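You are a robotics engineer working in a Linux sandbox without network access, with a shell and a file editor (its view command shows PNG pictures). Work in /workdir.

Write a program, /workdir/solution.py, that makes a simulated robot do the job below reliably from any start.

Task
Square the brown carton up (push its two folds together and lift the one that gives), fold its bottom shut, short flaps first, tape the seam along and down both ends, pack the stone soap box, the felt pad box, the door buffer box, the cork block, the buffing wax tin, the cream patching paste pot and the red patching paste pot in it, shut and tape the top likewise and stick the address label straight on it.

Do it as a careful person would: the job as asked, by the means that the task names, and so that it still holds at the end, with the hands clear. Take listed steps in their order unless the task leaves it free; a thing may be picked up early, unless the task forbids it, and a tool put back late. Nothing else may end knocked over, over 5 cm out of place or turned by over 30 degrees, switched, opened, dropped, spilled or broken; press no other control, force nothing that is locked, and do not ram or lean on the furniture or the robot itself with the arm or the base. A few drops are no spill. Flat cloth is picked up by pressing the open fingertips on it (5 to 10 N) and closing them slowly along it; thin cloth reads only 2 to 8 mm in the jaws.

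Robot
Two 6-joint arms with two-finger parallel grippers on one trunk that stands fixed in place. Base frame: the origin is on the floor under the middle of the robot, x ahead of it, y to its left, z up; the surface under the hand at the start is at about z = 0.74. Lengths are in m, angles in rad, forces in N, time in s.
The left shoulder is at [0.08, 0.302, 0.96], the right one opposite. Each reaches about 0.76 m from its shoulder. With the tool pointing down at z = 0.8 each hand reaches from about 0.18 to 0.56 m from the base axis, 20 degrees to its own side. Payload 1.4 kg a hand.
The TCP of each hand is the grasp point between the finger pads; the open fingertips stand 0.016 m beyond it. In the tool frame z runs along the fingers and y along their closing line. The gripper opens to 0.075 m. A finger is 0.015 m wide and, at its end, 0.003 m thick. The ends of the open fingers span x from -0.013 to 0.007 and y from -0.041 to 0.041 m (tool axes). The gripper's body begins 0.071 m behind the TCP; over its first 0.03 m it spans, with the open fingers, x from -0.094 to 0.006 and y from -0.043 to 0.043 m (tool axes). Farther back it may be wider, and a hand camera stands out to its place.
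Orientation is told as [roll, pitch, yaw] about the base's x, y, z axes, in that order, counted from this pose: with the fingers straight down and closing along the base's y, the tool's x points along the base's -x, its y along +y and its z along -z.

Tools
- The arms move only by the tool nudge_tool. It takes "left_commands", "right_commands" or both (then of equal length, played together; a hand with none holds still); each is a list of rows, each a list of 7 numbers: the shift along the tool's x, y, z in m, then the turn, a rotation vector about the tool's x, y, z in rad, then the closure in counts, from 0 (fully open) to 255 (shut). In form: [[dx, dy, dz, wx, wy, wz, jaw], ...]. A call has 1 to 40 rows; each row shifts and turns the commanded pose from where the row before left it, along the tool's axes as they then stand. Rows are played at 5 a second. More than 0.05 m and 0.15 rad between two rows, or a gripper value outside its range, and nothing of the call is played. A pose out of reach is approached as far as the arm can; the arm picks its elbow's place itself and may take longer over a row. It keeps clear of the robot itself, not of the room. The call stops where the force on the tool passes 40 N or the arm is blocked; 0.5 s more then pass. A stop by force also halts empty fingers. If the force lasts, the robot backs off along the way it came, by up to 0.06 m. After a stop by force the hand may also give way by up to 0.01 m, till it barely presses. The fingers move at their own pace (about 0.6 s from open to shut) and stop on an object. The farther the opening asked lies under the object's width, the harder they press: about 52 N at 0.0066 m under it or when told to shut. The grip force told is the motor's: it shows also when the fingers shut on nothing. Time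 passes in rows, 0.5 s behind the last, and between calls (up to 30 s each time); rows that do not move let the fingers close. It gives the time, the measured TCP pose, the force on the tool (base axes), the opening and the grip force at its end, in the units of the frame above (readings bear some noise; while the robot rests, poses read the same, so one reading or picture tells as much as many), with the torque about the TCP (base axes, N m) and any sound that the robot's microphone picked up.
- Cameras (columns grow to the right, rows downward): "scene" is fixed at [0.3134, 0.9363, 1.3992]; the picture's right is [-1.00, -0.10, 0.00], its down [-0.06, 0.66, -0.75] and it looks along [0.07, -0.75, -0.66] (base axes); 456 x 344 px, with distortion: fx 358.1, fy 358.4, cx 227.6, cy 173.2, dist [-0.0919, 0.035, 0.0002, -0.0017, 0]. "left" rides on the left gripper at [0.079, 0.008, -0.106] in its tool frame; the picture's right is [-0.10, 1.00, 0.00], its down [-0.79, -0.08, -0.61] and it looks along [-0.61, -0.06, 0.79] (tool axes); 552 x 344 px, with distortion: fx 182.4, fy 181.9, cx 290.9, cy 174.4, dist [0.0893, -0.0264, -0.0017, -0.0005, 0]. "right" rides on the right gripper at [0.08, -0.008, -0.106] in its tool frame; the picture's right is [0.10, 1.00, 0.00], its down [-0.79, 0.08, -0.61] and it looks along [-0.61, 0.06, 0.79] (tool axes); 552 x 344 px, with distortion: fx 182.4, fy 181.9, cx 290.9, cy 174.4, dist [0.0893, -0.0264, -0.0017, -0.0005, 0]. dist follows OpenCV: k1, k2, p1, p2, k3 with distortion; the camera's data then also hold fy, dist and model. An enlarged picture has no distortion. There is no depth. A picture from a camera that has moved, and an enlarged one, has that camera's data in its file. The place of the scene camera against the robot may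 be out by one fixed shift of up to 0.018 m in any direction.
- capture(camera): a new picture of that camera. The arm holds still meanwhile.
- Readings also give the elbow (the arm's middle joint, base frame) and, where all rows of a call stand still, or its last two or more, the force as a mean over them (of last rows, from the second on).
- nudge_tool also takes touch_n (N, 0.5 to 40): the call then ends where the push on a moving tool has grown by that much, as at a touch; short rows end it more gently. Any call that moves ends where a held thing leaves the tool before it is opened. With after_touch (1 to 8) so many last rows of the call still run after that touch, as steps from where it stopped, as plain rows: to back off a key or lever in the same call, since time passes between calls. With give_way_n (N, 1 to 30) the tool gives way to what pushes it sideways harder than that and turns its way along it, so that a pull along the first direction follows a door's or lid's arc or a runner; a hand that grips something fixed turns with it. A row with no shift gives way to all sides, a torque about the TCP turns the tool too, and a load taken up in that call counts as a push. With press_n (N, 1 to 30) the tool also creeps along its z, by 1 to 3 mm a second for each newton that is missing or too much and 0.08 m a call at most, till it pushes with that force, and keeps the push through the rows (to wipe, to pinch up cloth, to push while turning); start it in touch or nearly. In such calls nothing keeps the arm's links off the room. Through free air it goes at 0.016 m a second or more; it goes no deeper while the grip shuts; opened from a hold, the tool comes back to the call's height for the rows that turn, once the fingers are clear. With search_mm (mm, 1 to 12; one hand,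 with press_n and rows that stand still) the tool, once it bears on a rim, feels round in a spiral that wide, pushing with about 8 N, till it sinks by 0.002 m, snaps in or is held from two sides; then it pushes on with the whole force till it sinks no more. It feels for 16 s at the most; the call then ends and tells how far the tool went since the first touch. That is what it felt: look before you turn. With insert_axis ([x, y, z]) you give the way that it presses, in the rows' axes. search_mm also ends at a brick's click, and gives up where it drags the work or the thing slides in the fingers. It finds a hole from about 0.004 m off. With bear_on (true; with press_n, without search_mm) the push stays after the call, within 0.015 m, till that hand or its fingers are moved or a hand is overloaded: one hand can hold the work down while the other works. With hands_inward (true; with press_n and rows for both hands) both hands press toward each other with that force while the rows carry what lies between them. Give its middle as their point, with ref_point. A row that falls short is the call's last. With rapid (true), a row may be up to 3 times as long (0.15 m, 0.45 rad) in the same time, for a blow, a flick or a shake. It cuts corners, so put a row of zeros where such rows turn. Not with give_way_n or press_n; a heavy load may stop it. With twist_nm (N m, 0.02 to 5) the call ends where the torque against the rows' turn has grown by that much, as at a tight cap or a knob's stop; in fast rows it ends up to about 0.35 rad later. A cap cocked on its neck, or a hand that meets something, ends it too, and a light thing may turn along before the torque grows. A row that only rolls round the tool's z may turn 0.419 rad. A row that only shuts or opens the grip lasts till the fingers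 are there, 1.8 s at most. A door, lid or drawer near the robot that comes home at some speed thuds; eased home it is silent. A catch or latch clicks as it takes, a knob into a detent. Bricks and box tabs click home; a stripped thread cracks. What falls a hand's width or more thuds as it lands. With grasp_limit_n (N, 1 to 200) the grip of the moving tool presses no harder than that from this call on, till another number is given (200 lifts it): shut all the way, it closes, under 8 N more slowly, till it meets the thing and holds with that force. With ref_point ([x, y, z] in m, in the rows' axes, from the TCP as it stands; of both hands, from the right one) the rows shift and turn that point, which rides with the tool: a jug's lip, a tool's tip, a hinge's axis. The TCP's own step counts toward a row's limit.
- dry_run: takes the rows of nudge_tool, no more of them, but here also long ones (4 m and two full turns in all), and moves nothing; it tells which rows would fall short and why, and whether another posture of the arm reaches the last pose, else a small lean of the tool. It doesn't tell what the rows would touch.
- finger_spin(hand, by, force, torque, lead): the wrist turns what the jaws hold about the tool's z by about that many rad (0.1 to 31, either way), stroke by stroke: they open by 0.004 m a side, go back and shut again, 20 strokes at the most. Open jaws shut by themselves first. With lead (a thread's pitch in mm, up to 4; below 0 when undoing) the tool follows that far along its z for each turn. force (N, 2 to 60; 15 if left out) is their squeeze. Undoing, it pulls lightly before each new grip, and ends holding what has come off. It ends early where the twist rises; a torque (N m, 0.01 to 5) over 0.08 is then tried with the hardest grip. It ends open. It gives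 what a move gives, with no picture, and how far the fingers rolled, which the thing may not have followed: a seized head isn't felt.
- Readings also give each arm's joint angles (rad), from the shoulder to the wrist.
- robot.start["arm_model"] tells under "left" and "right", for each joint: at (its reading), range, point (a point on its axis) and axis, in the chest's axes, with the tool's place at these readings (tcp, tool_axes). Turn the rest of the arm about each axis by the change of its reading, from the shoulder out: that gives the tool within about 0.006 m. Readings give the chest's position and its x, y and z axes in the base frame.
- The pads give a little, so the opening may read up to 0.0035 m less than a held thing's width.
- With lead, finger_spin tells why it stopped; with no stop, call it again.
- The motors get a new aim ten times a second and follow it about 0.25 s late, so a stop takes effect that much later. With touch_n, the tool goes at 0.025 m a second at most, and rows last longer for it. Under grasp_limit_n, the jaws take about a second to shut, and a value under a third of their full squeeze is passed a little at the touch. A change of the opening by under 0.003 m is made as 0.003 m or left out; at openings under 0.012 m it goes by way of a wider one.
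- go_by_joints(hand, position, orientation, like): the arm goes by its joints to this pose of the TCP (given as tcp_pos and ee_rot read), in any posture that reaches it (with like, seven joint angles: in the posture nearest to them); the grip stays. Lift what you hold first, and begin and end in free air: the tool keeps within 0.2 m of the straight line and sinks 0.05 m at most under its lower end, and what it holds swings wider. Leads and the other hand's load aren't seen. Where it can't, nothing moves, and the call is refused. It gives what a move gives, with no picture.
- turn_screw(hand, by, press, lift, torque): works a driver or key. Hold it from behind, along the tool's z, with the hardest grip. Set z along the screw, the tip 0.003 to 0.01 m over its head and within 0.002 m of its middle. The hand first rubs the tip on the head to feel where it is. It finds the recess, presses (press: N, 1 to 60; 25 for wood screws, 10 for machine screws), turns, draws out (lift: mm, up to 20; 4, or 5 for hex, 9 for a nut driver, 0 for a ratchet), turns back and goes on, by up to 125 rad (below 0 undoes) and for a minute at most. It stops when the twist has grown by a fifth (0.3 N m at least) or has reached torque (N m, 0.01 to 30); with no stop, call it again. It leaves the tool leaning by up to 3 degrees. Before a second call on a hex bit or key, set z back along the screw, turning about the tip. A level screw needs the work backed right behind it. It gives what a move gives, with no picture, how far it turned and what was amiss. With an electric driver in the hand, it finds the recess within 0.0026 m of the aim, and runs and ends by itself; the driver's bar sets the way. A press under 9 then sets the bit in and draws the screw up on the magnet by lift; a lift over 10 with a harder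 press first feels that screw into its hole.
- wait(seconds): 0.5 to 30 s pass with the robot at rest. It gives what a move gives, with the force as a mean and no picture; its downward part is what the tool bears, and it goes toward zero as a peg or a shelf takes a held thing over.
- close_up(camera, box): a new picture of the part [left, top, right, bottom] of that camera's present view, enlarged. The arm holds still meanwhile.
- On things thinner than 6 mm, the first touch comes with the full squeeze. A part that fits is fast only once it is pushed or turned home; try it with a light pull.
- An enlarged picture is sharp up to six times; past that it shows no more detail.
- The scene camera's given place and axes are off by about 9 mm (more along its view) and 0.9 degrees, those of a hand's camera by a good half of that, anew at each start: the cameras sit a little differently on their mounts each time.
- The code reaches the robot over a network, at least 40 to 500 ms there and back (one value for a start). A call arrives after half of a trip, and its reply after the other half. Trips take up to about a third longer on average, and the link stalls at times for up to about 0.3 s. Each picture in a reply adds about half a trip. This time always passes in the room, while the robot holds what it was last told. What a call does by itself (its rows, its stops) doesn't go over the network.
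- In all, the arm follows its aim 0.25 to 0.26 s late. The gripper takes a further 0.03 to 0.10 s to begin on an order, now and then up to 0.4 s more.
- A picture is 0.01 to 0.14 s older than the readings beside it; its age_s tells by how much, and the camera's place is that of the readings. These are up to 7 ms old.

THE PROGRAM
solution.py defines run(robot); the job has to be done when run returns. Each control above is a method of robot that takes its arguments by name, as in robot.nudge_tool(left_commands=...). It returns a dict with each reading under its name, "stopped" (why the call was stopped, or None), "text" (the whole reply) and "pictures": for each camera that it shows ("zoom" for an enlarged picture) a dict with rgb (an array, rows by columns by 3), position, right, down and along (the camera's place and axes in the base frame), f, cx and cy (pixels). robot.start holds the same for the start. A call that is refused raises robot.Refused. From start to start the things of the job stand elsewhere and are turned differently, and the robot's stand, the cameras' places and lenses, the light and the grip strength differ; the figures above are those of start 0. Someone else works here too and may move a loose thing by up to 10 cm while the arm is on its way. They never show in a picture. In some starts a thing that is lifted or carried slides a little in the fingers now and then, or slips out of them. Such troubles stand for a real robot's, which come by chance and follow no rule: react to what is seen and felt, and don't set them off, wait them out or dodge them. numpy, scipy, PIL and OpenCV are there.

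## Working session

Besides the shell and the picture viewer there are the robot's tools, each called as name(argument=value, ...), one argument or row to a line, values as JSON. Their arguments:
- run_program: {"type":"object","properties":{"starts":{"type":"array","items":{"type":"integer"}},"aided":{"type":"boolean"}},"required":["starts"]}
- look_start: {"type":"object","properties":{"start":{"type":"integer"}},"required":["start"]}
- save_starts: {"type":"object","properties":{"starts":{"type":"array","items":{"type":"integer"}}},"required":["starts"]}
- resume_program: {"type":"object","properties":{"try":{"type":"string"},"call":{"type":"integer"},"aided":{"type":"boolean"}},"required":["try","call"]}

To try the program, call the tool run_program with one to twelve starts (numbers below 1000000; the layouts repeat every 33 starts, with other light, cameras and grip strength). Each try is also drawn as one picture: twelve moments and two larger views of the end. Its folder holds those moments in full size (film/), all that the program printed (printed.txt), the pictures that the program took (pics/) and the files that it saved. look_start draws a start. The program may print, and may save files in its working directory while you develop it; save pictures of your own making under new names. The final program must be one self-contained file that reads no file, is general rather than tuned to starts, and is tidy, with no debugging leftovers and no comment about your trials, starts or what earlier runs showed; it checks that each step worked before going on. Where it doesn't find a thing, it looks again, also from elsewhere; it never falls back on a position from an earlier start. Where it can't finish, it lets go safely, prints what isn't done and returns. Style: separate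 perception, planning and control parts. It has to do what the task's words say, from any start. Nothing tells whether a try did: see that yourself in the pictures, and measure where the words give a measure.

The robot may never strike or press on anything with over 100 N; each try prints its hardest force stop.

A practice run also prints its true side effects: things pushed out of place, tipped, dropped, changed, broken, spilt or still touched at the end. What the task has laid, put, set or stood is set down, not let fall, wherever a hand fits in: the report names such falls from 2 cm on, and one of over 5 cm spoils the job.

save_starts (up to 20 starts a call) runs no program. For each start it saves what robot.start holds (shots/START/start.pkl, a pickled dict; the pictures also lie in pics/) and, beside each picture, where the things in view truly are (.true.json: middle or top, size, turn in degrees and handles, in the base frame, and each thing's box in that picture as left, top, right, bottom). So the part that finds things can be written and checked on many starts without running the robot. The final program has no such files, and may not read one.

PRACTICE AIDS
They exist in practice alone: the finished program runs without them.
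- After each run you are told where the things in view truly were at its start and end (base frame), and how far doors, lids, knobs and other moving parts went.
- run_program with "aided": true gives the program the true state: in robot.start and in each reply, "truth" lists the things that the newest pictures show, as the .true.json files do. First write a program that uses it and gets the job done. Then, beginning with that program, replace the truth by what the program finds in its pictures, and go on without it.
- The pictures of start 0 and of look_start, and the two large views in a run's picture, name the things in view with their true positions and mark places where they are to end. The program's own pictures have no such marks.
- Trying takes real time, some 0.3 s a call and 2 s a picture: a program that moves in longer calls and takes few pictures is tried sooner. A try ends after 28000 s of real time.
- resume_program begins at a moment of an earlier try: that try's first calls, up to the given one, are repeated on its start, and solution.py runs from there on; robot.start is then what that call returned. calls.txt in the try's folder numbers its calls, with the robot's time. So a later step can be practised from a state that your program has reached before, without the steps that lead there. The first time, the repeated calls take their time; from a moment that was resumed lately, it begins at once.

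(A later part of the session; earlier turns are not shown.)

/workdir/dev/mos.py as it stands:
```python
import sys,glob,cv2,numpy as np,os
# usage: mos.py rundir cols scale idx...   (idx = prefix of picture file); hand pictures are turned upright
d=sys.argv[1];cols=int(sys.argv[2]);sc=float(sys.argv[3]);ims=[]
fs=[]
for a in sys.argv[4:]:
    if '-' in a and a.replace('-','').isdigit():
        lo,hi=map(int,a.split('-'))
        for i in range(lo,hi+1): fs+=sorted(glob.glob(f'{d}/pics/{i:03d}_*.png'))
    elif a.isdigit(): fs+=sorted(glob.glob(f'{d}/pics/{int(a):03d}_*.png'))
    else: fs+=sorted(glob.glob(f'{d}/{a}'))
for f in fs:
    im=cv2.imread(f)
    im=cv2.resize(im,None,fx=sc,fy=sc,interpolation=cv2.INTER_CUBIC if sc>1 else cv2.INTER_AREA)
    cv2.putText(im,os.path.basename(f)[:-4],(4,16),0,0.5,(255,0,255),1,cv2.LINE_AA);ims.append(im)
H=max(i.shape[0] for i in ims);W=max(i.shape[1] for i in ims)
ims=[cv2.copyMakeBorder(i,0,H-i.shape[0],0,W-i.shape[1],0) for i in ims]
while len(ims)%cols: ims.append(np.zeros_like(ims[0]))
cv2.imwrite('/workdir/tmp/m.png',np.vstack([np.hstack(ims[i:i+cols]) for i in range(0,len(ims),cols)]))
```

resume_program(
  try="runs/022_start9",
  call=84,
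  aided=true,
)

```text
start 9: the program ran to its end; ended at 210 s after 29 calls; force stops 2, the hardest at 43 N; side effects: carton left bottom is still touched; carton right bottom is still touched; picture: runs/026_start9/film.png
truly, at the start (base frame, m): brown carton middle [0.498, -0.03, 0.742], turned -98.0 degrees; stone soap box middle [0.429, 0.272, 0.754], turned -140.0 degrees; brown carton inside top [0.454, -0.024, 0.818], turned -98.0 degrees; felt pad box middle [0.559, 0.254, 0.756], turned 136.0 degrees; door buffer box middle [0.51, 0.42, 0.752], turned 135.0 degrees; cork block middle [0.682, 0.232, 0.753], turned 36.0 degrees; buffing wax tin middle [0.374, 0.162, 0.755], turned 38.0 degrees; patching paste pot middle [0.417, 0.404, 0.76], turned 57.0 degrees; patching paste pot middle [0.702, 0.341, 0.76], turned -101.0 degrees; address label middle [0.611, -0.557, 0.815], turned -79.0 degrees; brown carton front bottom flap middle [0.41, -0.018, 0.742], turned to 0.0 degrees (shut 90.0, open 0.0); brown carton back bottom flap middle [0.389, -0.166, 0.751], turned to 0.0 degrees (shut 90.0, open 0.0); brown carton left bottom flap middle [0.419, 0.016, 0.748], turned to 0.0 degrees (shut 90.0, open 0.0); brown carton back wall middle [0.477, -0.179, 0.751], turned to 178.0 degrees (shut 90.0, open 0.0); brown carton left wall middle [0.503, 0.005, 0.748], turned to 2.0 degrees (shut 90.0, open 0.0); brown carton right wall middle [0.472, -0.214, 0.744], turned to 2.0 degrees (shut 90.0, open 0.0)
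truly, at the end (base frame, m): brown carton middle [0.412, -0.06, 0.881], turned -58.0 degrees; stone soap box middle [0.429, 0.272, 0.754], turned -140.0 degrees; felt pad box middle [0.559, 0.254, 0.756], turned 136.0 degrees; door buffer box middle [0.51, 0.42, 0.752], turned 135.0 degrees; cork block middle [0.682, 0.232, 0.753], turned 36.0 degrees; buffing wax tin middle [0.375, 0.202, 0.755], turned 35.0 degrees; patching paste pot middle [0.417, 0.404, 0.76], turned 57.0 degrees; patching paste pot middle [0.702, 0.341, 0.76], turned -101.0 degrees; address label middle [0.611, -0.557, 0.815], turned -79.0 degrees; brown carton left bottom flap middle [0.422, 0.086, 0.954], turned to -20.3 degrees (shut 90.0, open 0.0); brown carton right bottom flap middle [0.55, -0.124, 0.958], turned to -13.8 degrees (shut 90.0, open 0.0); brown carton right wall middle [0.54, -0.121, 0.875], turned to 83.9 degrees (shut 90.0, open 0.0); brown carton left wall middle [0.421, 0.069, 0.873], turned to 83.9 degrees (shut 90.0, open 0.0); brown carton front bottom flap middle [0.418, -0.055, 0.97], turned to -1.4 degrees (shut 90.0, open 0.0); brown carton back bottom flap middle [0.556, 0.013, 0.955], turned to -0.3 degrees (shut 90.0, open 0.0); brown carton right top flap middle [0.533, -0.125, 0.79], turned to 0.9 degrees (shut 90.0, open 0.0)
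truly, parts that move: brown carton front bottom flap turns from 90 (shut) to 0 (open) degrees: 0 at the start, -1.6 to 0.2 on the way, -1.4 at the end; brown carton back bottom flap turns from 90 (shut) to 0 (open) degrees: 0 at the start, -0.3 to 0 on the way, -0.3 at the end; brown carton left bottom flap turns from 90 (shut) to 0 (open) degrees: 0 at the start, -35.8 to 20.8 on the way, -20.3 at the end; brown carton back wall turns from 90 (shut) to 0 (open) degrees: 178 at the start, 94 to 178 on the way, 96.1 at the end; brown carton left wall turns from 90 (shut) to 0 (open) degrees: 2 at the start, 2 to 86 on the way, 83.9 at the end; brown carton right wall turns from 90 (shut) to 0 (open) degrees: 2 at the start, 2 to 86 on the way, 83.9 at the end; brown carton right bottom flap turns from 90 (shut) to 0 (open) degrees: 0 at the start, -16.4 to 13.1 on the way, -13.8 at the end; brown carton back top flap turns from 90 (shut) to 0 (open) degrees: 0.5 at the start, 0 to 19.3 on the way, 4.3 at the end
CKPT deep call 97 t 170.3
CKPT short call 113 t 210.0
```

```bash
cd /workdir; cat runs/026_start9/log.txt | sed 's/[bfrl]tf=[-0-9]* *//g' | cut -c1-170; python dev/mos.py runs/026_start9 2 1.3 'v/*.png'
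```

```text
[ 0.4496 -0.0062  0.74  ] 30.450000000000003
#85 above t=154.3 rt=4.6 l p=[0.39  0.093 1.058] e=[-0. -0. -3.] re=[ 0.4  0.2 -0.4] F=[-1.7, 2.5, -5.0] w=0.0398 g=0.0
#85 above t=154.3 rt=4.6 r p=[ 0.496 -0.111  1.06 ] e=[-1.  1. -0.] re=[ 0.2 -0.4 -0.2] F=[-10.2, -1.9, -6.1] w=0.04 g=0.0
   where  bbf=-0 bc[0.382, -0.042, 0.866] y-57.0 t90 bw[0.517, 0.031, 0.866]=95 fbf=0 lbf=1 rbf=0 rw[0.511, -0.099, 0.866]=85
   where  bbf=-0 bc[0.382, -0.042, 0.866] y-57.0 t90 bw[0.517, 0.031, 0.866]=95 fbf=0 lbf=1 rbf=0 rw[0.511, -0.099, 0.866]=85
#87 pre t=156.8 rt=1.5 l p=[0.39  0.092 0.986] e=[-0. -1. -3.] re=[0.5 0.4 0.2] F=[6.1, -3.4, 2.5] w=0.0398 g=0.0
#87 pre t=156.8 rt=1.5 r p=[ 0.496 -0.11   0.982] e=[-1.  2. -5.] re=[-0.2  0.8 -0.2] F=[8.5, 1.9, 3.2] w=0.04 g=0.1
   where  bbf=-0 bc[0.382, -0.042, 0.866] y-57.0 t90 bw[0.517, 0.031, 0.866]=95 fbf=0 lbf=1 rbf=0 rw[0.511, -0.099, 0.866]=85
#88 0 t=158.0 rt=1.7 l p=[0.398 0.08  0.989] e=[ 2. -3.  2.] re=[-0.7 -0.9  0.1] F=[-5.2, 4.4, -3.4] w=0.026 g=0.5
#88 0 t=158.0 rt=1.7 r p=[ 0.486 -0.095  0.978] e=[-5.  7. -7.] re=[0.3 1.4 0.9] F=[9.4, 1.9, 2.2] w=0.026 g=0.7
   where  bbf=-0 bc[0.381, -0.041, 0.866] y-57.0 t90 bw[0.517, 0.031, 0.866]=95 fbf=0 lbf=2 rbf=1 rw[0.51, -0.098, 0.866]=85
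#89 20 t=159.2 rt=2.3 l p=[0.403 0.071 0.986] e=[-2.  4.  2.] re=[ 0.5  0.1 -0.1] F=[-6.7, 7.1, -0.9] w=0.026 g=1.3
#89 20 t=159.2 rt=2.3 r p=[ 0.483 -0.09   0.979] e=[ 1. -4. -5.] re=[-0.5  0.3 -0. ] F=[0.0, -3.9, 0.0] w=0.0262 g=1.9
   where  bbf=-0 bc[0.381, -0.041, 0.866] y-57.0 t90 bw[0.517, 0.031, 0.867]=95 fbf=0 lbf=11 rbf=7 rw[0.51, -0.098, 0.867]=85
#90 40 t=160.4 rt=2.7 l p=[0.405 0.068 0.976] e=[-8. 15.  0.] re=[3.7 1.7 0.1] F=[2.8, 1.7, 6.3] w=0.0262 g=1.4
#90 40 t=160.4 rt=2.7 r p=[ 0.482 -0.084  0.977] e=[  8. -12.   3.] re=[-2.5 -2.2 -1.4] F=[2.2, -4.2, 6.7] w=0.0262 g=1.8
   where  bbf=-0 bc[0.379, -0.035, 0.866] y-57.0 t90 bw[0.521, 0.023, 0.866]=101 fbf=-0 lbf=16 rbf=13 rw[0.511, -0.1, 0.866]=79
#91 60 t=162.1 rt=3.2 l p=[0.41  0.068 0.969] e=[-8. 24.  7.] re=[4.7 0.8 1.1] F=[-0.8, 3.5, 10.3] w=0.0271 g=6.3
#91 60 t=162.1 rt=3.2 r p=[ 0.492 -0.085  0.968] e=[ 23. -23.   7.] re=[-3.  -4.8 -3.5] F=[2.9, -5.4, 7.8] w=0.0262 g=1.8
   where  bbf=-0 bc[0.386, -0.034, 0.866] y-57.0 t90 bw[0.528, 0.025, 0.866]=101 fbf=-2 lbf=21 rbf=13 rw[0.518, -0.098, 0.866]=79
#92 80 t=163.8 rt=3.2 l p=[0.417 0.074 0.967] e=[-5. 35. 23.] re=[ 5.8 -0.9  2.4] F=[-5.8, 9.5, 21.0] w=0.0285 g=21.3
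#92 80 t=163.8 rt=3.2 r p=[ 0.499 -0.082  0.967] e=[ 33. -24.  24.] re=[-2.8 -8.1 -4.8] F=[1.6, -5.5, 13.0] w=0.0271 g=6.6
   where  bbf=-0 bc[0.393, -0.03, 0.866] y-57.0 t90 bw[0.535, 0.029, 0.865]=101 fbf=-2 lbf=19 rbf=12 rw[0.525, -0.094, 0.866]=79
#93 100 t=165.3 rt=2.9 l p=[0.43  0.087 0.963] e=[13. 39. 46.] re=[ 7.  -6.4  3.1] F=[-10.5, 12.5, 29.0] w=0.0189 g=52.1
#93 100 t=165.3 rt=2.9 r p=[ 0.528 -0.105  0.961] e=[ 56. -38.  45.] re=[ -4.1 -14.8  -5.6] F=[-4.1, -10.2, 13.4] w=0.0041 g=15.7
   where  bbf=-0 bc[0.411, -0.036, 0.865] y-56.0 t91 bw[0.547, 0.036, 0.862]=96 fbf=-2 lbf=7 rbf=-16 rw[0.541, -0.093, 0.864]=84
#95 120 t=166.6 rt=3.2 l p=[0.438 0.084 0.96 ] e=[25. 31. 62.] re=[ 4.  -9.5  4.7] F=[-14.4, 13.8, 34.9] w=0.0184 g=51.1
#95 120 t=166.6 rt=3.2 r p=[ 0.546 -0.107  0.956] e=[ 70. -36.  57.] re=[ -2.7 -18.9  -5.1] F=[-3.6, -9.6, 14.4] w=0.0039 g=14.8
   where  bbf=-0 bc[0.428, -0.046, 0.865] y-55.0 t91 bw[0.56, 0.032, 0.862]=95 fbf=-2 lbf=2 lw[0.43, 0.085, 0.864]=85 rbf=-16 rw[0.558, -0.098, 0.864]=85
  STOPPED stopped in row 2 (left hand): the force on the tool passed its limit at 43 N (the readings are from after the stop); the commanded pose is now the measured one
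#96 135 t=167.6 rt=2.1 l p=[0.439 0.093 0.967] e=[-1.  1. -3.] re=[0.2 0.4 0. ] F=[-5.2, 5.0, 4.1] w=0.0115 g=14.8 STOP=stopped in row 2 (left hand): the force on the too
#96 135 t=167.6 rt=2.1 r p=[ 0.556 -0.116  0.955] e=[-0. -1. -1.] re=[-0.1  0.2 -0.1] F=[8.2, -0.5, 3.1] w=0.0037 g=12.5 STOP=stopped in row 2 (left hand): the force on t
     stops so far : 1, the hardest at 43 N
     stopped in row 2 (left hand) : the force on the tool passed its limit at 43 N (the readings are from after the stop); the commanded pose is now the measured one
   where  bbf=-0 bc[0.435, -0.053, 0.866] y-55.0 t91 bw[0.568, 0.024, 0.863]=95 fbf=-2 lbf=-12 lw[0.437, 0.077, 0.865]=85 rbf=-16 rw[0.566, -0.106, 0.865]=85
  STOPPED stopped in row 11 (left hand): the force on the tool passed its limit at 41 N (the readings are from after the stop); the commanded pose is now the measured one
#97 145 t=170.3 rt=6.9 l p=[0.446 0.103 0.957] e=[-1.  1. -2.] re=[0.2 0.3 0.1] F=[-3.1, 2.4, -0.6] w=0.0025 g=52.1 STOP=stopped in row 11 (left hand): the force on the t
#97 145 t=170.3 rt=6.9 r p=[ 0.573 -0.122  0.954] e=[ 0. -1. -1.] re=[-0.1  0.1 -0.1] F=[3.3, -0.4, 2.5] w=0.0037 g=13.1 STOP=stopped in row 11 (left hand): the force on 
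     stops so far : 2, the hardest at 43 N
     stopped in row 11 (left hand) : the force on the tool passed its limit at 41 N (the readings are from after the stop); the commanded pose is now the measured one
   where  bbf=-0 bc[0.452, -0.061, 0.866] y-55.0 t91 bw[0.586, 0.015, 0.862]=96 fbf=-2 lbf=-34 lw[0.454, 0.068, 0.864]=84 rbf=-13 rw[0.584, -0.114, 0.864]=84
   where 120 bbf=-0 bc[0.452, -0.06, 0.866] y-55.0 t92 bw[0.586, 0.014, 0.862]=97 fbf=-2 lbf=-31 lw[0.455, 0.069, 0.864]=84 rbf=-12 rw[0.584, -0.114, 0.864]=83
   where 100 bbf=-0 bc[0.449, -0.061, 0.866] y-55.0 t91 bw[0.584, 0.012, 0.863]=97 fbf=-1 lbf=-28 lw[0.452, 0.067, 0.865]=83 rbf=-10 rw[0.58, -0.117, 0.865]=83
   where 80 bbf=-0 bc[0.437, -0.062, 0.869] y-55.0 t91 bw[0.575, 0.006, 0.866]=99 fbf=-1 lbf=-26 lw[0.442, 0.064, 0.867]=81 rbf=-11 rw[0.57, -0.12, 0.867]=81
   where 60 bbf=-0 bc[0.416, -0.06, 0.878] y-56.0 t94 bw[0.555, 0.005, 0.867]=99 fbf=-1 lbf=-20 lw[0.424, 0.066, 0.871]=81 rbf=-12 rw[0.547, -0.121, 0.874]=81
   where  bbf=-0 bc[0.416, -0.06, 0.878] y-56.0 t94 bw[0.555, 0.005, 0.867]=99 fbf=-1 lbf=-20 lw[0.424, 0.066, 0.871]=81 rbf=-12 rw[0.547, -0.121, 0.874]=81
   where 100 bbf=-0 bc[0.432, -0.053, 0.866] y-57.0 t91 bw[0.57, 0.013, 0.862]=98 fbf=-1 lbf=-26 lw[0.44, 0.074, 0.864]=82 rbf=-11 rw[0.562, -0.113, 0.864]=82
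   where 120 bbf=-0 bc[0.441, -0.063, 0.866] y-56.0 t92 bw[0.575, 0.011, 0.862]=95 fbf=-1 lbf=-30 lw[0.446, 0.067, 0.864]=85 rbf=-11 rw[0.571, -0.119, 0.864]=85
   where 145 bbf=-0 bc[0.446, -0.066, 0.866] y-57.0 t91 bw[0.58, 0.01, 0.862]=94 fbf=-1 lbf=-35 lw[0.452, 0.065, 0.864]=86 rbf=-15 rw[0.574, -0.122, 0.864]=86
   where  bbf=-0 bc[0.447, -0.066, 0.866] y-57.0 t91 bw[0.581, 0.009, 0.862]=94 fbf=-1 lbf=-36 lw[0.453, 0.065, 0.864]=86 rbf=-16 rw[0.575, -0.122, 0.864]=86
   where 120 bbf=-0 bc[0.448, -0.066, 0.866] y-57.0 t91 bw[0.582, 0.009, 0.862]=94 fbf=-1 lbf=-31 lw[0.455, 0.066, 0.864]=86 rbf=-14 rw[0.575, -0.123, 0.864]=86
   where 100 bbf=-0 bc[0.443, -0.065, 0.866] y-58.0 t91 bw[0.579, 0.005, 0.863]=95 fbf=-1 lbf=-29 lw[0.451, 0.064, 0.865]=85 rbf=-12 rw[0.571, -0.124, 0.865]=85
   where 80 bbf=-0 bc[0.435, -0.065, 0.87] y-57.0 t92 bw[0.574, 0.002, 0.865]=97 fbf=-1 lbf=-27 lw[0.445, 0.063, 0.867]=83 rbf=-14 rw[0.565, -0.126, 0.867]=83
   where 60 bbf=-0 bc[0.412, -0.059, 0.881] y-58.0 t96 bw[0.55, 0.008, 0.866]=96 fbf=-1 lbf=-20 lw[0.422, 0.069, 0.872]=84 rbf=-14 rw[0.54, -0.121, 0.874]=84
   where  bbf=-0 bc[0.412, -0.06, 0.881] y-58.0 t96 bw[0.549, 0.008, 0.866]=96 fbf=-1 lbf=-20 lw[0.421, 0.069, 0.873]=84 rbf=-14 rw[0.54, -0.121, 0.875]=84
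```

```bash
cd /workdir; ls; ls dev; ls runs; cat dev/ctl1.py; cat solution.py
```

```text
dev
pics
runs
shots
solution.py
start0
tmp
__pycache__
calib_fit.py
calib_study.py
cam0.py
ctl0.py
ctl1.py
kin.py
kp_fit.py
layouts.py
mos.py
search_gun.py
servo_fit.py
t1.py
t2.py
003_start8
004_start0
005_start0
005_start17
005_start9
006_start9
007_start9
008_start9
009_start9
010_start9
011_start9
012_start9
013_start9
014_start9
015_start9
016_start9
017_start9
018_start9
019_start9
020_start9
021_start9
022_start9
023_start9
024_start9
025_start9
026_start9
import time, pickle, json, os, sys
from cam0 import *
np.set_printoptions(precision=4,suppress=True,linewidth=200)
HANDS=('left','right')
FRIC=np.radians([0.25,0.8,0.75,0.6,0.62,0.55])
KP=np.array([80,80,80,10,10,10.]);FLEX=np.radians([0.1,0.1,0.3,0.2,0.2,0.2])
def jac(h,q,pt=(0,0,0)):
    sh,el,wr,ce,tcp,R,ax=arm_chain(h,q);pt=tcp+R@np.asarray(pt,float)
    piv=np.array([[0.06,0.3*SIDE[h],0.96],sh,el,wr,ce,ce])
    return np.cross(ax,pt-piv).T
def ori(yaw=0,pitch=0,roll=0,spin=0):
    """degrees; pitch>0 points the fingers along the heading, roll>0 to its left"""
    y,p,r,s=np.radians([yaw,pitch,roll,spin])
    return rot(Z,y)@rot(Y,-p)@rot(X,r)@rot(Z,s)@DOWN
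def aim(z,x):
    z=unit(z);x=unit(np.asarray(x,float)-z*(z@np.asarray(x,float)));return np.c_[x,np.cross(z,x),z]
def jawc(w): return int(np.clip(round(255*(1-w/0.075)),0,255))
_log=[None]
def log(*a):
    if _log[0] is None: _log[0]=open('log.txt','a')
    print(*a,file=_log[0],flush=True)
def slerp(a,b,t): return a[0]+(b[0]-a[0])*t,Rot.from_rotvec(rotvec(b[1]@a[1].T)*t).as_matrix()@a[1]
class Rig:
    def __init__(s,robot,fit=None,state=None):
        s.robot=robot; s.r=robot.start; s.n=0; s.dt=0; s.T={}; s.note(s.r); s.user={}
        if state is not None:
            s.__dict__.update(state); s.r=dict(state['r']); s.F=state.get('F',{h:np.zeros(3) for h in HANDS}); s.pt=state.get('pt',{h:np.array([0,0,.016]) for h in HANDS}); return
        x=pickle.load(open(fit,'rb'))[0]
        s.off={h:np.radians(x[18*k:18*k+6]) for k,h in enumerate(HANDS)}
        s.comp={h:np.radians(x[18*k+12:18*k+18]) for k,h in enumerate(HANDS)}
        s.mount={}
        for k,h in enumerate(HANDS):
            v=View(s.r['pictures'][h]);R=from_rpy(s.r[h+'_ee_rot'])
            s.mount[h]=(np.array([0.0795,0.0076*SIDE[h],-0.1062])+x[18*k+6:18*k+9]*1e-3,Rot.from_rotvec(np.radians(x[18*k+9:18*k+12])).as_matrix()@R.T@v.R)
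        s.raw={h:(np.array(s.r[h+'_tcp_pos']),from_rpy(s.r[h+'_ee_rot'])) for h in HANDS}
        s.cmd={h:s.pose(h) for h in HANDS}
        s.dir={h:np.zeros(6) for h in HANDS}; s.bias={h:np.zeros(6) for h in HANDS}
        s.jaw={h:0 for h in HANDS}; s.F={h:np.zeros(3) for h in HANDS}; s.pt={h:np.array([0,0,.016]) for h in HANDS}
    def ckpt(s,name):
        st={k:v for k,v in s.__dict__.items() if k!='robot'};st['r']={k:v for k,v in s.r.items() if k!='pictures'}
        pickle.dump(st,open(f'ck_{name}.pkl','wb'));print('CKPT',name,'call',s.n,'t',s.r['clock'])
    def note(s,r):
        for t in r.get('truth',[]): s.T[t['name'].replace('brown carton ','')]=dict(t,n=s.n)
    def q(s,h):
        q=joints_for(h,np.array(s.r[h+'_tcp_pos']),from_rpy(s.r[h+'_ee_rot']))[0]
        q=(q+np.delete(s.r[h+'_joint angles'],2))/2
        return q+s.off[h]+s.comp[h]*gravity_torques(h,q)-FLEX*(s.F[h]@jac(h,q,s.pt[h]))
    def pose(s,h): return arm_chain(h,s.q(h))[4:6]
    def call(s,name,**k):
        t=time.time(); r=getattr(s.robot,name)(**k); s.n+=1
        if 'left_tcp_pos' in r: s.r=r
        s.note(r); s.dt=time.time()-t
        return r
    def show(s,tag,hands=HANDS):
        for h in hands:
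            p,R=s.pose(h);cp,cR=s.cmd[h]
            log(f"#{s.n} {tag} t={s.r['clock']} rt={s.dt:.1f} {h[0]} p={p.round(3)} e={((p-cp)*1000).round(0)} re={np.degrees(rotvec(R@cR.T)).round(1)} F={s.r[h+'_wrist_force']} w={s.r[h+'_gripper_width']} g={s.r[h+'_grasp_force']}"+(f" STOP={s.r['stopped']}" if s.r['stopped'] else ''))
        for k,v in s.r.items():
            if k not in ('text','pictures','truth','stopped','clock','arm_model') and not k.startswith(('left_','right_','chest')) and 'allow a turn' not in k: log('    ',k,':',v)
    def carton(s,tag=''):
        o=[]
        for k,t in s.T.items():
            if t['n']>=s.n-2 and ('flap' in k or 'wall' in k): o.append(f"{''.join(w[0] for w in k.split())}={t['now']:.0f}")
        t=s.T.get('brown carton');i=s.T.get('inside')
        log('   carton',tag,' '.join(sorted(o)),(t['centre'],t['yaw'],t['tilt']) if t and t['n']>=s.n-2 else '')
    def follow(s,paths,**k):
        n=max(len(v) for v in paths.values())
        for i0 in range(0,n,40):
            a={}
            for h,path in paths.items():
                rows=[];p0,R0=s.raw[h];qp=joints_for(h,*s.cmd[h])[0]
                for i in range(i0,min(n,i0+40)):
                    w=path[min(i,len(path)-1)]
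                    if len(w)>2 and w[2] is not None: s.jaw[h]=w[2]
                    q=joints_for(h,w[0],w[1])[0]
                    s.dir[h]=np.clip(s.dir[h]+(q-qp)/0.003,-1,1);qp=q
                    if len(w)>3: s.F[h]=w[3]
                    qr=q-s.off[h]-s.comp[h]*gravity_torques(h,q)+s.dir[h]*FRIC+s.bias[h]+(1/KP+FLEX)*(s.F[h]@jac(h,q,s.pt[h]))
                    qc=np.clip(qr,LIMITS[:,0]+.012,LIMITS[:,1]-.012)
                    if np.abs(qc-qr).max()>0.02: log('  !! limit',h,i,(qr-qc).round(2))
                    p,R=arm_chain(h,qc)[4:6]
                    d=R0.T@(p-p0);v=rotvec(R0.T@R)
                    d*=min(1,0.0495/(np.linalg.norm(d)+1e-9));v*=min(1,0.149/(np.linalg.norm(v)+1e-9))
                    rows.append([*map(float,d),*map(float,v),int(s.jaw[h])]);p0,R0=p0+R0@d,R0@Rot.from_rotvec(v).as_matrix()
                a[h+'_commands']=rows;s.raw[h]=(p0,R0);s.cmd[h]=(w[0],w[1])
            r=s.call('nudge_tool',**a,**k)
            if any('out of reach' in k for k in r): log('  CLIPPED',[v for k,v in r.items() if 'out of reach' in k]); s.resync([h for h in paths if any(k.startswith(h+' hand out') for k in r)]); break
            if r['stopped']:
                log('  STOPPED',r['stopped'])
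                for h in paths:
                    s.raw[h]=(np.array(s.r[h+'_tcp_pos']),from_rpy(s.r[h+'_ee_rot']));s.cmd[h]=s.pose(h);s.F[h]=np.zeros(3);s.dir[h]*=0;s.bias[h]*=0
                break
        return r
    def resync(s,hands):
        for h in hands:
            p=np.array(s.r[h+'_tcp_pos']);rp=s.r[h+'_ee_rot']
            s.raw[h]=(p,from_rpy(rp));s.F[h]=np.zeros(3);s.cmd[h]=s.pose(h);s.dir[h]*=0;s.bias[h]*=0
    def settle(s,hands=HANDS,n=2,tol=0.002):
        for i in range(n):
            hs=[h for h in hands if np.linalg.norm(s.pose(h)[0]-s.cmd[h][0])>tol]
            if not hs: break
            for h in hs:
                e=joints_for(h,*s.cmd[h])[0]-s.q(h)
                big=np.abs(e)>0.002
                same=np.sign(e)*s.dir[h]>0.9
                s.bias[h]+=np.where(big&same,0.8*e,0)
                s.dir[h]=np.where(big,np.sign(e),s.dir[h])
            s.follow({h:[s.cmd[h]]*2 for h in hs})
    def line(s,a,b,n): return [slerp(a,b,t) for t in np.arange(1,n+1)/n]
    def go(s,left=None,right=None,step=0.03,turn=0.11,jaw=None,free=False,force=None,n=1,**k):
        g={h:v for h,v in (('left',left),('right',right)) if v is not None}
        g={h:(np.array(v[0],float),s.cmd[h][1] if v[1] is None else v[1]) for h,v in g.items()}
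        n=max(max(int(np.ceil(np.linalg.norm(v[0]-s.cmd[h][0])/step)),int(np.ceil(np.linalg.norm(rotvec(v[1]@s.cmd[h][1].T))/turn)),n) for h,v in g.items())
        if jaw is not None:
            for h in g: s.jaw[h]=jaw[h] if isinstance(jaw,dict) else jaw
        paths={h:s.line(s.cmd[h],v,n)+[v] for h,v in g.items()}
        if force is not None:
            for h in force: paths[h]=[(w[0],w[1],None,s.F[h]+(np.asarray(force[h],float)-s.F[h])*min(1,(i+1)/n)) for i,w in enumerate(paths[h])]
        if free:
            for h in g: s.bias[h]*=0
        r=s.follow(paths,**k)
        if free: s.settle(list(g))
        return r
    def rel(s,h,d,**k): return s.go(**{h:(s.cmd[h][0]+d,None)},**k)
    def grip(s,h,jaw,**k):
        s.jaw[h]=jaw
        return s.follow({h:[s.cmd[h]]*3},**k)
    def view(s,c,pic):
        v=View(pic)
        if c in HANDS:
            p,R=s.pose(c);v.p=p+R@s.mount[c][0];v.R=R@s.mount[c][1]
        return v
    def keep(s,v,name):
        os.makedirs('v',exist_ok=True);cv2.imwrite(f'v/{s.n:03d}_{name}.png',v.rgb[...,::-1])
        pickle.dump((v,{h:s.pose(h) for h in HANDS},s.T),open(f'v/{s.n:03d}_{name}.pkl','wb'))
    def cap(s,c,name=''):
        v=s.view(c,s.call('capture',camera=c)['pictures'][c]);s.keep(v,c[0]+'_'+name);return v
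    def zoom(s,c,P,rad,name=''):
        v=s.view(c,s.robot.start['pictures'][c]) if c in s.robot.start.get('pictures',{}) else s.view(c,s.user['pic_'+c])
        u=v.project(P);k=v.K[0,0]*rad/np.linalg.norm(np.asarray(P)-v.p)
        W=456 if c=='scene' else 552
        box=[max(0,u[0]-k),max(0,u[1]-k*.75),min(W,u[0]+k),min(344,u[1]+k*.75)]
        v=s.view(c,s.call('close_up',camera=c,box=[int(b) for b in box])['pictures']['zoom']);s.keep(v,c[0]+'z_'+name);return v
def start(robot,run=None,ck=None):
    if ck: return Rig(robot,state=pickle.load(open(f'/workdir/runs/{ck}','rb')))
    g=Rig(robot,fit=f'/workdir/runs/{run}/fit.pkl')
    for c in ('left','right','scene'): g.user['pic_'+c]={k:v for k,v in robot.start['pictures'][c].items() if k!='rgb'}
    return g
def frame(g):
    t=g.T['brown carton'];c=np.array(t['centre']);c[2]=0.74;a=t['yaw']+90
    return c,a,rot(Z,np.radians(a))@Y,rot(Z,np.radians(a))@X
tip=lambda p,R:(p-R@[0,0,0.016],R)
def tipof(g,h):
    p,R=g.pose(h);return p+R@[0,0,0.016]
def where(g,tag=''):
    o=[]
    for k,t in g.T.items():
        if t['n']>=g.n and ('flap' in k or 'wall' in k or k=='brown carton'): o.append(f"{''.join(w[0] for w in k.split())}"+(str(t['centre']) if 'flap' not in k else '')+(f"={t['now']:.0f}" if 'now' in t else f" y{t['yaw']} t{t['tilt']}"))
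    log('   where',tag,' '.join(sorted(o)))
def cframe(g):
    a,b=np.array(g.T['left wall']['centre']),np.array(g.T['right wall']['centre'])
    l=a-b;l[2]=0;l=unit(l)
    if l[1]<0: l=-l
    c=(a+b)/2;c[2]=0.74
    return c,np.degrees(np.arctan2(-l[0],l[1])),l,np.cross(l,Z)
def axes(a):
    l=rot(Z,np.radians(a))@Y;return l,np.cross(l,Z)
def flap_pinch(E,a,th,gam,psi=35,d=0.022,back=0.0):
    l,f=axes(a);t,gm,ps=np.radians([th,gam,psi])
    ft=f*np.cos(t)-Z*np.sin(t);ut=Z*np.cos(t)+f*np.sin(t)
    fd=-f*np.cos(gm)+Z*np.sin(gm)
    H=np.asarray(E,float)-ft*0.1765+ut*0.155
    z=-(fd*np.cos(ps)+l*np.sin(ps))
    return H+fd*(0.0755-d)-z*back,aim(z,l)
def lean(l,f,out,back,x):
    """fingers down, hand leaning toward +l by out and toward -f by back (degrees)"""
    return aim(-Z-l*np.tan(np.radians(out))+f*np.tan(np.radians(back)),x)
def short_pose(h,c,a,al,hz,r=0.06,gap=0.0,out=30):
    l,f=axes(a);s=SIDE[h];t=np.radians(al)
    e=Z*np.cos(t)-s*l*np.sin(t);n=Z*np.sin(t)+s*l*np.cos(t)
    p=np.array([c[0],c[1],hz])+s*l*0.112+e*r+n*(0.003+gap)-s*f*0.015
    R=lean(s*l,f,out,0 if h=='left' else 20,s*l)
    return tip(p,R),-n
def cstand(g):
    t=g.T['brown carton'];ws=[(v['n'],v['now'] if 'back' not in k else 180-v['now']) for k,v in g.T.items() if k.endswith('wall')]
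    sh=90-max(ws)[1];a=(t['yaw']+180)%180-90;fr=np.array(t['centre']);i=np.array(g.T['inside']['top'])
    l,f=axes(a);s=np.sign((i-fr)@f)
    c=fr+s*0.0765*axes(a-sh)[1];c[2]=0.74
    return c,a-sh/2
def short_pose(h,c,a,al,hz,r=0.06,gap=0.0,out=None):
    l,f=axes(a);s=SIDE[h];t=np.radians(al)
    e=Z*np.cos(t)-s*l*np.sin(t);n=Z*np.sin(t)+s*l*np.cos(t)
    p=np.array([c[0],c[1],hz])+s*l*0.112+e*r+n*(0.003+gap)-s*f*0.015
    if h=='left': R=lean(l,f,35,0,l)
    else: R=lean(-l,f,20,np.interp(al,[0,90,135],[35,25,15]),-l-0.4*f)
    return tip(p,R),-n
def short_pose(h,c,a,al,hz,r=0.06,gap=0.0,bias=0.005):
    l,f=axes(a);s=SIDE[h];t=np.radians(al)
    e=Z*np.cos(t)-s*l*np.sin(t);n=Z*np.sin(t)+s*l*np.cos(t)
    p=np.array([c[0],c[1],hz])+s*l*0.112+e*r+n*(0.003+gap)+s*f*bias
    R=lean(s*l,f,np.interp(al,[0,90,135],[42,38,32]),15 if h=='left' else np.interp(al,[0,90,135],[42,30,22]),-f)
    return tip(p,R),-n
def short_pose(h,c,a,al,hz,r=0.057,gap=0.0,bias=0.004,w=0.026):
    l,f=axes(a);s=SIDE[h];t=np.radians(al)
    e=Z*np.cos(t)-s*l*np.sin(t);n=Z*np.sin(t)+s*l*np.cos(t)
    p=np.array([c[0],c[1],hz])+s*l*0.112+e*r+n*(0.002+gap)+s*f*bias
    out=np.radians(np.interp(al,[0,30,70,135],[12,15,32,32]));back=np.radians(20 if h=='left' else np.interp(al,[0,90,135],[33,28,20]))
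    y=s*l*np.cos(out)-Z*np.sin(out);z0=-Z*np.cos(out)-s*l*np.sin(out)
    z=z0*np.cos(back)+f*np.sin(back);R=aim(z,-f)
    return (p-y*w/2-z*0.016,R),-n
import sys; sys.path.insert(0,'/workdir/dev')
from ctl1 import *
def run(robot):
    g=start(robot,ck='022_start9/ck_stand.pkl')
    c,a=cstand(g);log(c,a);l,f=axes(a);hz=0.9125
    def both(al,**k): return {h:short_pose(h,c,a,al,hz,**k)[0] for h in HANDS}
    def F(al,m): return {h:short_pose(h,c,a,al,hz)[1]*m for h in HANDS}
    g.go(**both(0,r=0.13,gap=0.018,w=0.04),jaw=jawc(0.04),grasp_limit_n=200);g.show('above');where(g)
    g.go(**both(0,r=0.09,gap=0.018,w=0.04));where(g)
    g.go(**both(0,gap=0.018,w=0.04));g.show('pre');where(g)
    for al in (0,20,40,60,80,100,120,135,145):
        w=0.026 if al<90 else 0.0
        g.go(**both(al,w=w),step=0.01,force=F(al,2),jaw=jawc(w));g.show(f'{al}');where(g)
        if al==100: g.cap('scene')
    g.ckpt('deep')
    for k in range(2):
        for al in (120,100,80,60):
            g.go(**both(al,w=0),step=0.01,force=F(al,0));where(g,al)
        g.call('wait',seconds=3);where(g)
        if k==1: break
        for al in (100,120,145):
            g.go(**both(al,w=0),step=0.01,force=F(al,2));where(g,al)
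        g.call('wait',seconds=15);where(g)
    g.cap('scene');g.cap('left')
    g.ckpt('short')
```

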